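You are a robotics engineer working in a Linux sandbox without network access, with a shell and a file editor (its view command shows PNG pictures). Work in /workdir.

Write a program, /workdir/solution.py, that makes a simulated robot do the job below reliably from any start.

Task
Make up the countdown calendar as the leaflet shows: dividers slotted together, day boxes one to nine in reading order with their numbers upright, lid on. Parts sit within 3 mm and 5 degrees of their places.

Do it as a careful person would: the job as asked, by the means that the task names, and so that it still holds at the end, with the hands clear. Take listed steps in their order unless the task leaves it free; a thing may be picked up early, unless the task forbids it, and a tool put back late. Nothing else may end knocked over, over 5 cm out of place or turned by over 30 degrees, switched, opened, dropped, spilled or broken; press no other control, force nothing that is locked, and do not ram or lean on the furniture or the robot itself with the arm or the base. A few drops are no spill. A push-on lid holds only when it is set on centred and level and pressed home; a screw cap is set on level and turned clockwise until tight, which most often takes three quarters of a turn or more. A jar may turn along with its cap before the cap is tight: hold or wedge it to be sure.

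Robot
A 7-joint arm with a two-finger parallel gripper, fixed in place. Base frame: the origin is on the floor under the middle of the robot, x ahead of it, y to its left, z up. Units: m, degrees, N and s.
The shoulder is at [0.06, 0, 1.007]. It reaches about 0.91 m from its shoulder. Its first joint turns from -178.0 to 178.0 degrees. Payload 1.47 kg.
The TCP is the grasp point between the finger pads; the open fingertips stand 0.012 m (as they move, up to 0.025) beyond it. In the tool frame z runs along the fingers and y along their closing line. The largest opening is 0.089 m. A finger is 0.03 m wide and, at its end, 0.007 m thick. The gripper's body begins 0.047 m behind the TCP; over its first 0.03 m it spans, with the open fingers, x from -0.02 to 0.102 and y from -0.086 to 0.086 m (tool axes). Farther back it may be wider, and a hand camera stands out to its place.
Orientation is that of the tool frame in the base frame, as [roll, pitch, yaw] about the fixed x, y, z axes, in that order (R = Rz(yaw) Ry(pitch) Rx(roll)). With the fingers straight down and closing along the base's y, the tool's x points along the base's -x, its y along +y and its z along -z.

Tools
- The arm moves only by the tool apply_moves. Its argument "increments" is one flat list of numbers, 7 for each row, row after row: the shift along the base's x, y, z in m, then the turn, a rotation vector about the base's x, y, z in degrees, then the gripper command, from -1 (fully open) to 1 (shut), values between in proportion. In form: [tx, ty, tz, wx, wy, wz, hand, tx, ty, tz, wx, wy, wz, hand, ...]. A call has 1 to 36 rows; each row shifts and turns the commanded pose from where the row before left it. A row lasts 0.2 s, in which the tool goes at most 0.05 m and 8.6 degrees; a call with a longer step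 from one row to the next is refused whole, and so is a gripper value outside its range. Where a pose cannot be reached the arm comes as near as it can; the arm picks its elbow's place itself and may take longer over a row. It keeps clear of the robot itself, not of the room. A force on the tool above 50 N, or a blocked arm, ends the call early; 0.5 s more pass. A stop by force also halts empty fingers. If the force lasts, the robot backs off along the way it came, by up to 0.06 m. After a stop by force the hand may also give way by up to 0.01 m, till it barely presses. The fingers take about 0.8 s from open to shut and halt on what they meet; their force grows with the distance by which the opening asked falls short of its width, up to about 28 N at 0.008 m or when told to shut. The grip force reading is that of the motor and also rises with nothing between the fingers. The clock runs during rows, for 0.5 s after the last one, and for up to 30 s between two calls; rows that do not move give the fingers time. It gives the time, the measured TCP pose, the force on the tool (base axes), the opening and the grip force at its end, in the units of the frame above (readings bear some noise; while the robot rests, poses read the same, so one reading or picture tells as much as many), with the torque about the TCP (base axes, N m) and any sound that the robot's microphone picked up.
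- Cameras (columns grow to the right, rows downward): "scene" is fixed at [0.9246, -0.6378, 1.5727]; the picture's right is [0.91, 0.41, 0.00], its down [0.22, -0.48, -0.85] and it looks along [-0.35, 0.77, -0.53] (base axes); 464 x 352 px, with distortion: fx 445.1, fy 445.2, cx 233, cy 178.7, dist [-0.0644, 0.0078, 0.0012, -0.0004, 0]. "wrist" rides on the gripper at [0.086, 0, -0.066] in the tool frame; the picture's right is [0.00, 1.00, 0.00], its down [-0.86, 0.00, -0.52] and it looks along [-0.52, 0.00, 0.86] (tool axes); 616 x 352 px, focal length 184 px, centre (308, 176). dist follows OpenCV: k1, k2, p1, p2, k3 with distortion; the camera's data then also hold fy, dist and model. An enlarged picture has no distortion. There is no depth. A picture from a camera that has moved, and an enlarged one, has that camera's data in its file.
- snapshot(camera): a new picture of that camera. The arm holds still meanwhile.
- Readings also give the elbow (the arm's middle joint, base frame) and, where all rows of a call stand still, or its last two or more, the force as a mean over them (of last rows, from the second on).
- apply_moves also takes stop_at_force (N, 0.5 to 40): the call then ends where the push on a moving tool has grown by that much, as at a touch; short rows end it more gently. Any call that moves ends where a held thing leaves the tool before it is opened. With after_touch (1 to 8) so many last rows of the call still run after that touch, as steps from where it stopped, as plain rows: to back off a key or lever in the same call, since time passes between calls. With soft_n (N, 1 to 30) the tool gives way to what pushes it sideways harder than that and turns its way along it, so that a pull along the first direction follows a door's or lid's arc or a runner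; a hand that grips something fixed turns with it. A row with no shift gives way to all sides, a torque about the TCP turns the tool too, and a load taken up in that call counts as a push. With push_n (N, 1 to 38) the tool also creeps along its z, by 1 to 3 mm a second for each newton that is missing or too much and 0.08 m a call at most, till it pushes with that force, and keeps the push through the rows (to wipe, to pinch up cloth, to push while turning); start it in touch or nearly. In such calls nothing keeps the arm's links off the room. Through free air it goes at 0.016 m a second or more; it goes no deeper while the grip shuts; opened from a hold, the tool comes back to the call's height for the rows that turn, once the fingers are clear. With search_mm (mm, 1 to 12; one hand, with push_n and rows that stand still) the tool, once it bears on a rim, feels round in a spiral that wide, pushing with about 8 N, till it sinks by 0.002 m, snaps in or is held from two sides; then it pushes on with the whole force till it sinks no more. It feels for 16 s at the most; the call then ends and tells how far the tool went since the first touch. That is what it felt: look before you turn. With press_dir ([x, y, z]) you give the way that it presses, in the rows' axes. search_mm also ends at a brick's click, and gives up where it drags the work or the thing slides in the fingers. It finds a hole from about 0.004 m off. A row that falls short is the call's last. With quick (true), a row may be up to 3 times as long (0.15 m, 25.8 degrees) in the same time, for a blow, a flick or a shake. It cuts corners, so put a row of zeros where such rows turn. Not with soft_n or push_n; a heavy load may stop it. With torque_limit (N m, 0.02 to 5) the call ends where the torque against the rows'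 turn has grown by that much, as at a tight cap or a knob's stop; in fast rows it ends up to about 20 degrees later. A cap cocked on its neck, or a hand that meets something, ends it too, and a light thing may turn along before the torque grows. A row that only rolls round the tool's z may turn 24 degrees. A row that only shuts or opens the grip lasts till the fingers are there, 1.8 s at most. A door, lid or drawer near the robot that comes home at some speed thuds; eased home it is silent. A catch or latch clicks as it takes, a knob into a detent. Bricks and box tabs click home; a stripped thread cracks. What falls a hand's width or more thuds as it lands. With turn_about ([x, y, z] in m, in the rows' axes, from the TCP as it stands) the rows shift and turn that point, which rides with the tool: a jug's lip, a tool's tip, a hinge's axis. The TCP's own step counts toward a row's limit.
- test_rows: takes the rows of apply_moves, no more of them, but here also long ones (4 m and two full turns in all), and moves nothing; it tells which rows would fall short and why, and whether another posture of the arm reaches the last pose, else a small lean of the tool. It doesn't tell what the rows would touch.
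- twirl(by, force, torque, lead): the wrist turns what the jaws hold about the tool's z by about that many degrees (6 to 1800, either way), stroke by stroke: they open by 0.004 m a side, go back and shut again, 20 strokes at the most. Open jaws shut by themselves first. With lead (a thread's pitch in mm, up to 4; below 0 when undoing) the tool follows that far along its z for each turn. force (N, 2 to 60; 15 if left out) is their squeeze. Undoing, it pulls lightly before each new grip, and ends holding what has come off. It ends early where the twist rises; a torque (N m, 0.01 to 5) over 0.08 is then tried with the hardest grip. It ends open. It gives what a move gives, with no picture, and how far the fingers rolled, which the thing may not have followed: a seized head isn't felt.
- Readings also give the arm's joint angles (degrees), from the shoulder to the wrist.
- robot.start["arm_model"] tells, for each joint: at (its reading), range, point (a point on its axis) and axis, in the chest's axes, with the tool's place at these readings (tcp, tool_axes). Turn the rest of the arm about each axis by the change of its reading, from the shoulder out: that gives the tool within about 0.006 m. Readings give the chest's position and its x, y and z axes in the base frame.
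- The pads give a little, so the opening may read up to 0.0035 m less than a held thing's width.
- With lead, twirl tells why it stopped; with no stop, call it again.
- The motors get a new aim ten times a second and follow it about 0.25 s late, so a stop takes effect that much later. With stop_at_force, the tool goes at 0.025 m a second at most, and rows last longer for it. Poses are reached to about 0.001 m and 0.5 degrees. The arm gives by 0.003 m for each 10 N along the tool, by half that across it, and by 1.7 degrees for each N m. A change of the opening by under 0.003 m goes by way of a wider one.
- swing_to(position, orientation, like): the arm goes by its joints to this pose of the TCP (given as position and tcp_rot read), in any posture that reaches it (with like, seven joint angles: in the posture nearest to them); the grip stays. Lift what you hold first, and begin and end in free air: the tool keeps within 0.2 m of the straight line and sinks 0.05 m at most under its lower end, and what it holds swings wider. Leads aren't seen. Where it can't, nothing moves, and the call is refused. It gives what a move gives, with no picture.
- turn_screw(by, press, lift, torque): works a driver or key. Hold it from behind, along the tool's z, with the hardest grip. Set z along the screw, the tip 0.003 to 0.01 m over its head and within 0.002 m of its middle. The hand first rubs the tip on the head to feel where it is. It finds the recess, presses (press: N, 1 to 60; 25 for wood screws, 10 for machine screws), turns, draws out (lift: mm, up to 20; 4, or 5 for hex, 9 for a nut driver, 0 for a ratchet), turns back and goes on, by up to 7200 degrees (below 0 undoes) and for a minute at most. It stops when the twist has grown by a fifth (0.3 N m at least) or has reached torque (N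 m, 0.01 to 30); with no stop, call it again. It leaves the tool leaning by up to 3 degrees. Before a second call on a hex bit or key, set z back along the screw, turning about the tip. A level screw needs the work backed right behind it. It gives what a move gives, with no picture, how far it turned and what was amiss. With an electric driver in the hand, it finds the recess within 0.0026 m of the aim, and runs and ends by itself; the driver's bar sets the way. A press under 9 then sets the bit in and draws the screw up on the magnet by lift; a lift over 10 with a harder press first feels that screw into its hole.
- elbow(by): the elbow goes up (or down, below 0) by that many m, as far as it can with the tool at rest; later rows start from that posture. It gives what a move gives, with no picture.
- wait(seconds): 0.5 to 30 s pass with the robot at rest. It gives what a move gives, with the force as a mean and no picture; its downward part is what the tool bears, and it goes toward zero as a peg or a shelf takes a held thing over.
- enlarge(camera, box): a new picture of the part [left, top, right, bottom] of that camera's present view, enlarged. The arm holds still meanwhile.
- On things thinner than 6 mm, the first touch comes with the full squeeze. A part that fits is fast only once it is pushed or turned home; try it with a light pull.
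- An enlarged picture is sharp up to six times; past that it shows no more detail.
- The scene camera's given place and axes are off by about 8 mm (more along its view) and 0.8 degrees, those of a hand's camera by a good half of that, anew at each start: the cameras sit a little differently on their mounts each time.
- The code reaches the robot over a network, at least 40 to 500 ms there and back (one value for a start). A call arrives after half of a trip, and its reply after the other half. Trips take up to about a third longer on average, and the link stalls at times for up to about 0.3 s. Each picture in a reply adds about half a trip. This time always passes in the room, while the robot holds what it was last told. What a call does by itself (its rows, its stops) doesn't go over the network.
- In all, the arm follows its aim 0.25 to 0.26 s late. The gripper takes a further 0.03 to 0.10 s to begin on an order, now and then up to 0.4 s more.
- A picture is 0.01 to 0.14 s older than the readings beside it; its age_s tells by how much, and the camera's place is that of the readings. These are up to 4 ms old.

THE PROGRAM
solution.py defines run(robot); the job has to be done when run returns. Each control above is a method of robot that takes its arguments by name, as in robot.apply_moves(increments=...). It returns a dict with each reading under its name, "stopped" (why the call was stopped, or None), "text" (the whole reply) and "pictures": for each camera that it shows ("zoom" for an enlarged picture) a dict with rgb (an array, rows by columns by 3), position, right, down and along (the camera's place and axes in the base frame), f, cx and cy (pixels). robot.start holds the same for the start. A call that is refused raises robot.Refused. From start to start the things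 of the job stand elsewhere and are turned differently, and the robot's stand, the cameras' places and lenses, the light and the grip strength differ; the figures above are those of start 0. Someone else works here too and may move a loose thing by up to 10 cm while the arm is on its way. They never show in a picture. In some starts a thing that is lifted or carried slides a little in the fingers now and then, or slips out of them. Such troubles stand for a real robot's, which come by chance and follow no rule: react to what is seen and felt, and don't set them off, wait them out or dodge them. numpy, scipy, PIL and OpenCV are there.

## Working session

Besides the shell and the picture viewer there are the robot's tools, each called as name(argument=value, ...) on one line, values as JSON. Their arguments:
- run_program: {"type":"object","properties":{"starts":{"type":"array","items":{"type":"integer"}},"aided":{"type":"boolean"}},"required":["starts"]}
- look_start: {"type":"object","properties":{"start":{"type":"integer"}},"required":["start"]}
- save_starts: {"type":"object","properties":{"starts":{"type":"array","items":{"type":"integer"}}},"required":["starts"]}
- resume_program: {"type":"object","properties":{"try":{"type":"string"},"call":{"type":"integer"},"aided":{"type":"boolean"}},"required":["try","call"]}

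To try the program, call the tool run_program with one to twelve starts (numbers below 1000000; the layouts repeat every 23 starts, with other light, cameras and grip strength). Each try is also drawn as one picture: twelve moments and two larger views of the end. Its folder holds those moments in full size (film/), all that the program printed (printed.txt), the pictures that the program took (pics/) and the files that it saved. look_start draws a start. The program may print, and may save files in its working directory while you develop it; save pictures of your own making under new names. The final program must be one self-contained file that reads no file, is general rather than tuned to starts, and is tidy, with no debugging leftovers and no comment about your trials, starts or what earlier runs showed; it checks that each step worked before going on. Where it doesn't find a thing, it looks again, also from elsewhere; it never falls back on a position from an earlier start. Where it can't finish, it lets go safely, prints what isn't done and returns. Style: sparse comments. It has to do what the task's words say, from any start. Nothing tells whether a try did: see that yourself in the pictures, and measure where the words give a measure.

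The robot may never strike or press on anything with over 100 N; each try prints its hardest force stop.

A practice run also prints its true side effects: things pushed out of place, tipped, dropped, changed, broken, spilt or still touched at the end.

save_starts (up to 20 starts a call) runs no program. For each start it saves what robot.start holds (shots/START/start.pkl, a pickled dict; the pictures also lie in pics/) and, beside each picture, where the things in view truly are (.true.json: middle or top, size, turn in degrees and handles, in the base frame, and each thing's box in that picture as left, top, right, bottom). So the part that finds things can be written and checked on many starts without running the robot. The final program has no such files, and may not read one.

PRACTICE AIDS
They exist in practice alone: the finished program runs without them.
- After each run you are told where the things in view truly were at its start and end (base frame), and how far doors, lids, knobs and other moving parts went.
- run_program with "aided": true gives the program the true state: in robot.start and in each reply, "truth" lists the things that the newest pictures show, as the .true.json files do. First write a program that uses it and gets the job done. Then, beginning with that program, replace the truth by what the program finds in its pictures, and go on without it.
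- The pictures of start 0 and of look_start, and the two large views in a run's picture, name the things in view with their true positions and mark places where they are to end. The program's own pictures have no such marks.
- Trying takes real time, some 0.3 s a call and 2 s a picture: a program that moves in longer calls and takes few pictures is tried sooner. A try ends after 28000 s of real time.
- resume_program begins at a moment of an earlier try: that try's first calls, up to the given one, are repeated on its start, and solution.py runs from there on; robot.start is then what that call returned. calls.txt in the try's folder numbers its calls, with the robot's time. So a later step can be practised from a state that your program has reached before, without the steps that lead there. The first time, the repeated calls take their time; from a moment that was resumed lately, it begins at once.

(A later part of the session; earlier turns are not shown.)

```bash
cd /workdir; wc -l src/*.py; cat src/60_parts.py
```

```text
   147 src/00_core.py
   251 src/10_arm.py
   174 src/20_edges.py
   137 src/30_case.py
   219 src/40_box.py
   134 src/50_card.py
   161 src/52_loose.py
   148 src/55_lid.py
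   524 src/60_parts.py
   525 src/70_job.py
  2420 total



# The tool's pose in the part's frame, the width between the pads, and how much further they feel for the ground.
Grasp = namedtuple("Grasp", "cost tool width feel", defaults=[0.0])


def pinch(point, yaw, lean, width):
    """The tool with its fingertips' middle at the point, leaning about the closing line with the camera's side up."""
    R = rz(yaw) @ DOWN @ turn([0, lean, 0])
    return Pose(point - fingertip(width) * R[:, 2], R)


def knob_pinch(base, yaw, lean, width):
    """A grasp of a knob that keeps the fingertips' lower corner just clear of its base."""
    aside = rz(yaw) @ [-0.006 * np.clip(lean / 25, -1, 1), 0, 0.015 * abs(np.sin(np.radians(lean)))]
    return pinch(base + aside, yaw, lean, width)


class Part:
    """A thing to be put into the case.

    seats are its right poses in the case's frame. gates are the heights above the seat at which it enters a narrow
    place, each with the way to keep to there. play tells in which directions it can be caught at a gate, and by how
    much it is shifted then. The fingers close on centre, with room to spare before they do, and the squared axes
    come to lie along the pads. A tumbled part is one that has fallen and may lie in any attitude, up to a height of
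    tallest; clutter lies round it. The hand slants by steepest at most when it grasps."""
    squared, tallest, steepest = [2], 0.0, 53

    def __init__(self, job):
        self.job, self.arm = job, job.arm
        self.near, self.parked, self.tumbled = None, None, False
        self.failed, self.clutter = [], []

    def __str__(self):
        return self.name

    def onward_cost(self, grasp):
        return 22 * (self.job.seat_for(self, grasp.tool.inv(), 0.003) is None)

    def gripped(self, held):
        """The pose in the tool's frame after the pads have centred and squared the part."""
        R = held.R
        for axis in self.squared:
            if abs(R[1, axis]) < 0.7:
                R = turn(np.degrees(np.cross(R[:, axis], unit(R[:, axis] * [1, 0, 1])))) @ R
        return Pose(held(self.centre) * [1, 0, 1] - R @ self.centre, R)

    def vantage(self, pose, grasp):
        """Where the hand takes a last look before it grasps."""
        return (pose @ grasp).raised(self.standoff)

    def ways(self, pose, tool):
        """The direction from which the fingers come, and the one in which they lift."""
        back = -tool.R[:, 2] if self.tumbled else pose.R[:, 2]
        return back, unit(back + UP)

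    def in_hand(self, held):
        return held

    def thread(self, seat):
        """Lowers the part through its gates. Returns None if it got home, or else the force that stopped it."""
        job, arm = self.job, self.arm
        goal = job.case @ seat @ job.held.inv()
        legs = []
        for height, way in self.gates:
            lane = goal.moved(job.case.R @ way)
            above, below = lane.raised(height + 0.003), lane.raised(max(height - 0.003, 0.002))
            legs += [(above, 0.003, True), (below, 0.0008, False)]
        legs += [(goal.raised(0.004), 0.0025, False), (goal.raised(-0.005), 0.001, False)]
        for pose, speed, exact in legs:
            if pose.p[2] > arm.aim.p[2] + 0.001 and not exact:
                continue
            push = job.lower(pose, speed, self.force)
            if push is not None:
                # The part may have slid down between the pads, so it can be home while the hand is still high.
                return None if arm.pose.p[2] < goal.p[2] + 0.022 else push
            if exact:
                arm.settle(pose)
        return None

    def caught_side(self, seat, push):
        """The side or corner at which the part bears, in its own frame."""
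        job, arm = self.job, self.arm
        depth = (arm.pose @ job.held)(self.shape)[:, 2].min() - arm.pose.p[2]
        torque = arm.torque() - np.cross(depth * UP, push)
        side = (job.case @ seat).inv()(arm.pose.p + np.cross(UP, torque) / push[2]) * (self.play > 0)
        return np.where(np.abs(side) > 0.45 * np.abs(side).max(), np.sign(side), 0)

    def insert(self, seat):
        for _ in range(3):
            push = self.thread(seat)
            if push is None:
                return True
            self.job.held = self.job.held @ Pose(self.play * self.caught_side(seat, push))
            self.job.go(self.arm.aim.raised(0.004), speed=0.002)
        return False

    def nudge(self, pose):
        """Draws the part a little way toward more room, with the fingertips on its top."""
        job, body = self.job, pose(self.shape)
        middle, top = body.mean(0), body[:, 2].max()
        beside = np.abs(job.case.inv()(middle)[:2]).max() - RIM_OUT
        way = np.sign(beside) * (middle - job.case.p) if beside < 0.06 else job.board.p - middle
        tool = job.fingertips_on(Pose(flat(middle) + top * UP, job.case.R))
        job.stroke(tool, top - middle[2] + 0.005, 0.02 * unit(flat(way)))

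    def parking_places(self):
        """Lists of poses on the board; first those from which the part comes to stand upright."""
        def badness(R):
            tilt = Pose(R=R).tilt
            return tilt if tilt < 40 else 100 + abs(tilt - 90) + 100 * np.ptp(self.shape @ R[2])

        spots = list(self.job.free_spots(np.linalg.norm(self.shape[0, :2])))
        for R in sorted((DOWN @ turn([0, lean, 0]) @ self.job.held.R for lean in range(-24, 49, 3)), key=badness):
            body = self.shape @ R.T
            rest = Pose(-flat(body.mean(0)) - body[:, 2].min() * UP, R)
            for spot in spots:
                yield [Pose(spot, rz(a)) @ rest for a in range(0, 360, 20)]


class Divider(Part):
    """One that has fallen flat is taken by its long edges, stood on end against the case's wall and grasped anew by
    its faces. If it can't go in from there, it is first stood across a corner of the case. If it can't be stood up
    as it is held, it is laid on the board crosswise to the arm, where the hand has the most choice."""
    width, room, standoff, hover, force = CARD_THICK, 0.014, 0.046, 0.012, 3.0
    centre, squared, tallest, steepest = CARD_MIDDLE.p, [0, 2], 2 * CARD_HALF + 0.01, 77
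    shape = corners(CARD_HALF, CARD_THICK / 2, -CARD_HEIGHT, 0)
    gates = [(CASE_DEPTH, np.zeros(3))]
    play = np.array([0.0012, 0, 0])

    def __init__(self, job, kind, side):
        super().__init__(job)
        self.kind, self.paint, self.name = kind, card_paint(kind, job.white), f"a {kind} divider"
        frame = Pose(R=rz(0 if kind == "brown" else 90))
        self.seats = [frame @ Pose([0, side * PITCH / 2, CARD_HEIGHT - CASE_DEPTH], rz(a)) for a in (0, 180)]
        self.blocks = [(self.seats[0] @ CARD_MIDDLE, np.array([CARD_HALF, CARD_THICK / 2, CARD_HEIGHT / 2]))]
        self.home = self.stations = None

    def locate(self):
        """Looks where it was last left, then in the rack, then all over the board. None if it is in its seat."""
        job = self.job
        self.home, self.stations, self.clutter, self.tumbled = None, None, [], True
        if self.near is not None:
            job.check_case(job.look_at(job.case(CASE_TOP), 0.24))
            pose = self.parked and self.measure(self.parked, job.overview)
            pose = pose or self.search(self.near) or self.search(self.near, 60, 36)
            if self.fell_home(pose):
                return None
            if pose:
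                return pose
        stock = job.racked.count(self.kind) if job.find_rack({self.kind, "grey"}) else 0
        # One that is missing from the rack may lie in the case, in the way of the others.
        stray = stock < sum(part.name == self.name for part in job.undone) and self.search(job.case.p)
        if stray:
            return stray
        if stock:
            slot = job.racked.index(self.kind)
            job.racked[slot], self.tumbled = None, False
            return job.rack @ Pose([0, RACK_SLOTS[slot], 0])
        places = [job.board([x, y, 0]) for x in (-0.3, -0.15, 0, 0.15, 0.3) for y in (-0.07, 0.08)]
        for near in sorted(places, key=lambda place: np.linalg.norm(place - (job.rack or job.case).p)):
            pose = self.search(near)
            if pose:
                return pose
        raise Setback(f"{self} was not found")

    def fell_home(self, found):
        """One in its seat is hard to see, so it is felt for there unless it was found astray nearby."""
        seat = self.job.case @ self.seats[0]
        astray = found and 0.004 < np.linalg.norm(found(CARD_MIDDLE.p) - seat(CARD_MIDDLE.p)) < 0.12
        if astray and not self.failed or np.linalg.norm(flat(self.near - seat.p)) > 0.06:
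            return False
        return any(self.seated(seat @ Pose([x, 0, 0])) for x in (0, 0.05, -0.05))

    def search(self, near, bearing=0, askew=24):
        job = self.job
        middle = flat(near) + (job.board.p[2] + 0.04) * UP
        side = rz(bearing) @ self.arm.outward(middle)
        views = job.look_round(middle + corners(0.115, 0.115, 0, 0), 0.22, side, 120, (askew - 12, askew))
        racked = rack_blocks(job.rack, [True] * 4) if job.rack else []
        unlike = slot_blocks(job.rack, [kind not in (None, self.kind) for kind in job.racked])
        seat = job.case @ self.seats[0]
        cards = find_loose_cards(views, self.kind, job.white, middle + 0.02 * UP, job.case, seat) if views else []
        cards = [card for card in cards if not (lies_in(job.blocks, job.case.inv() @ card) or lies_in(unlike, card))]
        cards.sort(key=lambda card: lies_in(racked, card))
        return next(filter(None, (self.measure(card, views) for card in cards[:3])), None)

    def measure(self, guess, wider_views):
        job = self.job
        face = guess.R[:, 1] * np.sign(guess.R[2, 1])
        side = unit(flat(face) + 0.2 * self.arm.outward(guess.p))
        views = job.look_round(guess(self.shape), 0.2, side, 70, (24, 36))
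        card, needed = None, 0.5
        for x in (0, 0.004, -0.004, 0.008, -0.008) if views else ():
            fit, support = fit_loose_card(views, guess @ Pose([x, 0, 0]), self.kind, job.white)
            if support > needed:
                card, needed = fit, support + 0.05
        if card is None:
            return None
        job.peak = card(self.shape)[:, 2].max()
        self.clutter = [block for block in job.clutter(wider_views, card(CARD_AXIS)) if not lies_in([block], card)]
        plate = card @ CARD_MIDDLE
        if abs(plate.R[2, 2]) < 0.08 and abs(plate.R[2, 1]) > 0.9:
            # One that lies almost flat does lie flat.
            plate = plate.moved(spin=np.degrees(np.cross(plate.R[:, 2], unit(flat(plate.R[:, 2])))))
        return plate @ CARD_MIDDLE.inv()

    def face_pinches(self, leans, places, depth, rolls=(0,)):
        for yaw, lean, along, roll in product((0, 180), leans, places, rolls):
            tool = Pose(R=turn([roll, 0, 0])) @ pinch(np.array([along, 0, -depth]), yaw, lean, self.width)
            yield Grasp(abs(lean) + 1500 * min(abs(along), 0.005 + abs(along) / 3) + 2 * abs(roll), tool, self.width)

    def edge_pinches(self, pose, places):
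        """On a flat ground only a corner of each fingertip gets low enough, and only if the two are about level."""
        deep = list(product((0.008, 0.005), range(-30, 41, 10), (0, 15, -15), [0]))
        shallow = [(0.0005 - 0.00025 * abs(lean), lean, roll, 0.007)
                   for lean in (-20, -10, 10, 20, 30) for roll in (0, 4, -4)]
        for (depth, lean, roll, feel), face, yaw, along in product(deep + shallow, (90, -90), (0, 180), places):
            tool = CARD_MIDDLE @ Pose(R=turn([face + roll, 0, 0])) @ pinch([along, 0, -depth], yaw, lean, CARD_HEIGHT)
            cost = 0.3 * abs(lean) + 0.1 * roll ** 2 + 300 * abs(along) + 3000 * (0.008 - depth)
            if feel:
                cost += 600 * (abs(pose.R[2] @ tool.R[:, 1]) - abs(pose.R[2, 2]))
            yield Grasp(cost, tool, CARD_HEIGHT, feel)

    def grasps(self, pose):
        if not self.tumbled:
            yield from self.face_pinches(range(0, 36, 5), (0, -0.006, 0.006), 0.02, (0, -4, 4))
            return
        places = np.arange(-3, 4) * 0.015
        over = CARD_MIDDLE @ Pose(R=turn([180, 0, 0])) @ CARD_MIDDLE.inv()
        for grasp in self.face_pinches((-25, *range(-20, 51, 10)), (*places, -0.006, 0.006), 0.015, (0, -12, 12)):
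            yield from (grasp, grasp._replace(tool=over @ grasp.tool))
        yield from self.edge_pinches(pose, (*places, -0.06, 0.06, -0.075, 0.075))

    def find_stations(self):
        """Lists of poses to set the divider down in, each with the cost of getting from there to its seat."""
        job = self.job
        across_corner = [job.case @ Pose(R=rz(a)) @ Pose([0, 0.052, CARD_HEIGHT], rz(b))
                         for a, b in product((45, 135, 225, 315), (0, 180))]
        wall = Pose([0, LINER_IN, -LINER_DROP], turn([-5.5, 0, 0]))
        upright = wall @ Pose((CARD_HALF - CASE_DEPTH + LINER_DROP) * UP, turn([0, 90, 0]))
        on_end = [job.case @ Pose(R=rz(a)) @ upright @ Pose(R=turn([b, 0, 0]) @ rz(c)) @ CARD_MIDDLE.inv()
                  for a, b, c in product((0, 90, 180, 270), (0, 180), (0, 180))]

        def within_reach(leans, places):
            tools = [grasp.tool for grasp in self.face_pinches(leans, places, 0.015)]
            return [pose for pose in on_end if any(job.can_grasp(self, pose @ tool, self.width) for tool in tools)]

        direct, by_a_corner = within_reach((-20, -25), [0]), within_reach((-25, 40, 50), (-0.03, 0.03))
        return [(40, across_corner), (60, direct), (80, by_a_corner)]

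    def onward_cost(self, grasp):
        job, held = self.job, grasp.tool.inv()
        if job.seat_for(self, held, 0.003):
            return 0
        self.stations = self.stations or self.find_stations()
        for cost, poses in self.stations:
            tool = job.parking_tool(poses, held, grasp.width + self.room + 0.002)
            if tool:
                return cost + 0.5 * slant(-tool.R[:, 2])
        return 180

    def vantage(self, pose, grasp):
        """The camera stays over the divider, so that it doesn't see an end face."""
        if self.tumbled:
            return pose @ grasp @ Pose(-self.standoff * UP)
        tool = super().vantage(pose, grasp)
        along = pose.inv()((tool @ self.arm.mount).p)[0]
        return tool.moved((np.clip(along, -0.058, 0.058) - along) * pose.R[:, 0])

    def ways(self, pose, tool):
        return super().ways(pose, tool)[0], UP

    def confirm(self, pose):
        if self.tumbled:
            return pose
        view = self.arm.look(pose(self.shape), 20)
        pose, support = fit_card(view, pose, self.paint)
        ends = [card_end(view, pose, side, 0.0015, self.paint).weight[0] for side in (1, -1)]
        self.home = pose
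        return pose if support > 0.5 and min(ends) > 0.5 else None

    def nudge(self, pose):
        """One that lies on the board is pushed lengthwise by the fingertips' corner, best away from the case."""
        job, middle, along = self.job, pose(self.centre), unit(flat(pose.R[:, 0]))
        away, options = unit(flat(middle - job.case.p)), []
        for way, (yaw, lean) in product((along, -along), ((0, 12), (0, 6), (180, -12), (180, -5))):
            tool = knob_pinch(middle - (CARD_HALF + 0.02) * way + 0.005 * away, heading(way) + yaw, lean, 0)
            ahead = np.array([middle + (CARD_HALF + 0.03) * way + 0.01 * UP])
            room = min(distance_to(job.blocks, job.case.inv()(ahead)), distance_to(self.clutter, ahead), 0.01)
            if job.can_work(tool, 0) and job.can_work(tool.moved(0.07 * way), 0):
                options.append(((room, way @ away), tool, 0.07 * way))
        if middle[2] > job.board.p[2] + 0.005 or not options:
            return super().nudge(pose)
        _, tool, shift = max(options, key=lambda option: option[0])
        job.stroke(tool, 0.015, shift)

    def parking_places(self):
        if self.home and self.job.seat_for(self, self.job.held):
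            yield [self.home]
        yield from (poses for _, poses in self.find_stations())
        for poses in super().parking_places():
            yield [pose.raised(0.008) for pose in poses if abs(pose.R[:, 0] @ self.arm.outward(pose.p)) < 0.5]

    def seated(self, seat):
        return self.job.lies_flush(seat, 5)


class DayBox(Part):
    width, room, standoff, hover, force = 2 * KNOB_RADIUS, 0.015, 0.040, 0.012, 2.5
    shape = corners(BOX_HALF, BOX_HALF, -BOX_HEIGHT, 0)
    surroundings = corners(0.05, 0.05, -0.02, 0)
    centre = KNOB_AT + 0.006 * UP
    play = np.array([0.0008, 0.0008, 0])

    def __init__(self, job, number):
        super().__init__(job)
        self.paint, self.name = BoxPaint(number, job.white), f"day box {number}"
        cell = np.array([(number - 1) % 3 - 1, 1 - (number - 1) // 3, 0])
        self.seat = Pose(PITCH * cell + (BOX_HEIGHT - CASE_DEPTH) * UP)
        self.gates = [(CASE_DEPTH - LINER_DROP, -0.001 * cell)] * int(cell.any()) + [(CARD_HEIGHT, 0.0004 * cell)]
        self.blocks = [(self.seat @ Pose(BOX_MIDDLE), np.array([BOX_HALF, BOX_HALF, BOX_HEIGHT / 2])),
                       (self.seat @ Pose(self.centre), np.array([KNOB_RADIUS, KNOB_RADIUS, KNOB_HEIGHT / 2]))]
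        self.view, self.vain = None, []

    @property
    def seats(self):
        """A tumbled box has to be set down the right way up and found anew before it can go in."""
        return [] if self.tumbled else [self.seat]

    def gripped(self, held):
        return held if self.tumbled else super().gripped(held)

    def spot(self, views, count):
        """Places far off the board, and those that were looked at in vain, come last."""
        board = self.job.board
        plan = Plan(board @ Pose([0, 0.07, BOX_HEIGHT - 0.004]), 0.56, 0.28, 0.0025)
        doubt = 3 * np.clip(np.abs(board.inv()(plan.points)[..., :2]) - BOARD_HALF - 0.03, 0, 0.1).max(-1)
        for point in self.vain:
            doubt += 0.3 * (np.linalg.norm(plan.points - point, axis=-1) < 0.04)
        return [point + 0.004 * UP for score, point in spot_box(views, self.paint, plan, count, doubt) if score > 0]

    def places(self):
        yield from self.spot(self.job.overview, 2) if self.near is None else [self.near]
        yield from self.spot(self.job.look_over(), 5)

    def upright_box(self, view, near):
        pose, support = find_box(view, self.paint, near, 0.025)
        self.view, self.tumbled = view, False
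        return pose if support > 0.55 and number_by_colour(view, pose, self.job.white) == self.paint.number else None

    def any_box(self, view, near):
        """A box in any attitude, looked at from three sides that the case doesn't hide."""
        job, paint = self.job, BoxPaint(self.paint.number, self.job.white, 0.91)
        (score, near), = spot_box([view], paint, Plan(Pose(near), 0.09, 0.09, 0.002), 1)
        if score < 0.12:
            return None
        away = max((job.case.R @ rz(a)[:, 0] for a in (0, 90, 180, 270)), key=lambda way: way @ (near - job.case.p))
        views = job.look_round(near + self.surroundings, 0.18, away, 80)
        if not views:
            return None
        pose, support = find_tumbled_box(views, paint, near, job.white, job.case)
        for view in views:
            upright = self.upright_box(view, pose(BOX_MIDDLE) - BOX_MIDDLE if support > 0.5 else near)
            if upright and fit_box(views, upright, paint, knob=False)[1] > support - 0.1:
                return upright
        self.tumbled = True
        return pose if support > 0.5 else None

    def locate(self):
        untouched = self.near is None
        for near in self.places():
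            view = self.job.look_at(near + self.surroundings, 0.18)
            pose = view and (untouched and self.upright_box(view, near) or self.any_box(view, near))
            if pose:
                return pose
            self.vain.append(near)
        raise Setback(f"{self} was not found")

    def grasps(self, pose):
        for yaw in range(0, 360, 15):
            for lean in (0, 6, 12, 18, 24, 30, 36, 42, -10, -20):
                cost = 1.5 * abs(lean) + 0.1 * abs(wrap(yaw, 90))
                yield Grasp(cost, knob_pinch(KNOB_AT + 0.002 * UP, yaw, lean, self.width), self.width)
        if self.tumbled:
            yield from self.righting_grasps()

    def righting_grasps(self):
        def awkward(lean):
            """The hand can lean further with its camera on the upper side."""
            return 0.1 * abs(lean) + max(abs(lean) - (80 if lean > 0 else 55), 0)

        for yaw, lean in product(range(0, 360, 15), (50, 60, 70, 80, 90, -40, -50, -60, -70, -80, -90)):
            yield Grasp(85 + awkward(lean), knob_pinch(0.002 * UP, yaw, lean, self.width), self.width)
        for yaw, lean, shift in product(range(0, 360, 90), range(-170, 181, 10), (0, 0.009, -0.009)):
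            tool = pinch(BOX_MIDDLE + shift * UP, yaw, lean, 2 * BOX_HALF)
            yield Grasp(70 + awkward(lean) + 1000 * abs(shift), tool.moved(-0.005 * tool.R[:, 2]), 2 * BOX_HALF)
        for yaw, lean in product((0, 180), range(0, 360, 15)):
            tool = Pose(R=turn([90, 0, 0])) @ pinch(np.zeros(3), yaw, lean, BOX_HEIGHT)
            yield Grasp(170 + abs(wrap(lean, 90)), tool.moved(BOX_MIDDLE - 0.01 * tool.R[:, 2]), BOX_HEIGHT)

    def confirm(self, pose):
        if self.tumbled:
            return pose
        view = self.arm.look(pose(self.shape), 20)
        alone, support = fit_box([view], pose, self.paint, (4, 4, 2, 2, 2, 4))
        both, agreement = fit_box([view, self.view], alone, self.paint, reaches=(0.0015, 0.001, 0.0007))
        return both if min(support, agreement) > 0.5 else None

    def in_hand(self, held):
        tool = self.arm.pose
        view = self.arm.look((tool @ held)(self.shape), 20)
        best = (None, 0.45)
        for slide, pitch, spin in [(0, 0, 0), (4, 0, 0), (0, 12, 0), (0, -12, 0), (0, 0, 12), (0, 0, -12)]:
            start = held.moved([0, 0, slide / 1000], [0, pitch, spin])
            pose, support = fit_box([view], tool @ self.gripped(start), self.paint, (2, 0.3, 2, 0.4, 4, 4), axes=tool.R)
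            if support > best[1]:
                best = (tool.inv() @ pose, support)
            if support > 0.75:
                break
        return best[0]

    def seated(self, seat):
        view = self.arm.look(seat(self.shape), 20)
        pose, support = fit_box([view], seat, self.paint, (2, 2, 1, 1, 1, 2), (0.002, 0.0012, 0.001),
                                hidden=lambda points: points[:, 2] < seat.p[2] - 0.003)
        if number_by_colour(view, pose, self.job.white) != self.paint.number:
            return False
        if support > 0.3 and np.linalg.norm(pose.p - seat.p) < 0.003:
            return True
        return self.job.lies_flush(seat @ Pose(KNOB_AT + KNOB_HEIGHT * UP), 4)


class Lid(Part):
    name = "the lid"
    width, room, standoff, hover, force = 2 * LID_KNOB_RADIUS, 0.019, 0.065, 0.05, 2.5
    shape = corners(LID_HALF, LID_HALF, -LID_THICK, 0)
    centre, tallest = 0.014 * UP, 0.11
    resting = [Pose((LID_THICK - LINER_DROP) * UP, rz(a)) for a in (0, 90, 180, 270)]
    blocks = []
    view = None

    @property
    def seats(self):
        """The turn of a tumbled lid is not known, so it has to be laid on the board and found anew."""
        return [] if self.tumbled else self.resting

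    def places(self):
        job = self.job
        if self.near is not None:
            yield self.near
        job.look_over()
        yield from (pose.p for score, pose in job.spot_lids() if score > 0.15)
        yield from (job.case.p, job.board([-0.25, 0, 0]), job.board([0.25, 0, 0]))

    def level_lid(self, near):
        job = self.job
        self.view, self.tumbled = job.look_at(near + corners(0.11, 0.11, 0, 0), 0.26), False
        if self.view is None:
            return None
        score, pose = spot_lid(self.view, Pose(near), 0.04, 0.04, job.white)
        pose, knob, edges = fit_lid([self.view], pose, job.white)
        return pose if score > 0.2 and knob > 0.6 and edges > 0.4 else None

    def any_lid(self, near):
        """A lid that may lean or lie on other things, found by its knob."""
        job = self.job
        middle, side = flat(near) + (job.board.p[2] + 0.055) * UP, self.arm.outward(near)
        views = job.look_round(middle + corners(0.13, 0.13, 0, 0), 0.24, side, 120)
        score, top = spot_knob_top(views, middle, 0.17, 0.045, job.white)
        views = job.look_round(top + corners(0.035, 0.035, -0.02, 0), 0.18, side, 120, (18, 30)) if score > 0.4 else []
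        if not views:
            return None
        pose, support = fit_leaning_lid(views, spot_knob_top(views, top, 0.03, 0.016, job.white)[1])
        if support < 0.55:
            return None
        level = pose.tilt < 6 and pose.p[2] < job.board.p[2] + 0.01 and self.level_lid(pose.p)
        self.tumbled, job.peak = not level, pose(self.shape)[:, 2].max()
        return level or pose

    def locate(self):
        at_rest = self.near is None or self.parked
        for near in self.places():
            on_board = flat(near) + (self.job.board.p[2] + LID_THICK) * UP
            pose = at_rest and self.level_lid(on_board) or self.any_lid(near)
            if pose:
                return pose
        raise Setback("the lid was not found")

    def grasps(self, pose):
        for yaw in range(45, 360, 90):
            for lean in (0, 6, 12, 18, 24, 30, 36):
                yield Grasp(1.5 * lean, knob_pinch(0.006 * UP, yaw, lean, self.width), self.width)

    def confirm(self, pose):
        if self.tumbled:
            return pose
        better, knob, edges = fit_lid([self.arm.look(), self.view], pose, self.job.white)
        return better if knob > 0.6 and edges > 0.25 else None

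    def insert(self, seat):
        """Dips one corner into the case, slides it into the case's corner and lays the lid down."""
        job, arm = self.job, self.arm
        goal = job.case @ seat
        low = unit(flat((goal @ job.held.inv()).R[:, 1]))
        dip = 2.5 * np.cross(UP, low)
        start = goal.moved(-0.005 * low, dip).raised(LINER_DROP) @ job.held.inv()
        if job.lower(start.raised(0.014), 0.004, self.force) is not None:
            return False
        arm.settle(start.raised(0.014))
        if job.lower(start.raised(-0.004), 0.0008, self.force) is None:
            return False
        touch = arm.pose.p[2] - start.p[2]
        arm.settle(start.raised(touch + 0.0013), 0.0005)
        for shift in (0.0084, -0.0012):
            job.go(arm.aim.moved(shift * low), speed=0.001, rest=1)
        level = goal.moved(0.0022 * low).raised(touch) @ job.held.inv()
        if job.lower(level.raised(0.003), 0.0005, self.force) is None:
            job.lower(level.raised(-0.004), 0.0008, self.force)
        return arm.pose.p[2] < level.p[2] + 0.002

    def seated(self, seat):
        return self.job.lies_flush(seat.raised(LID_KNOB_HEIGHT), 12)
```

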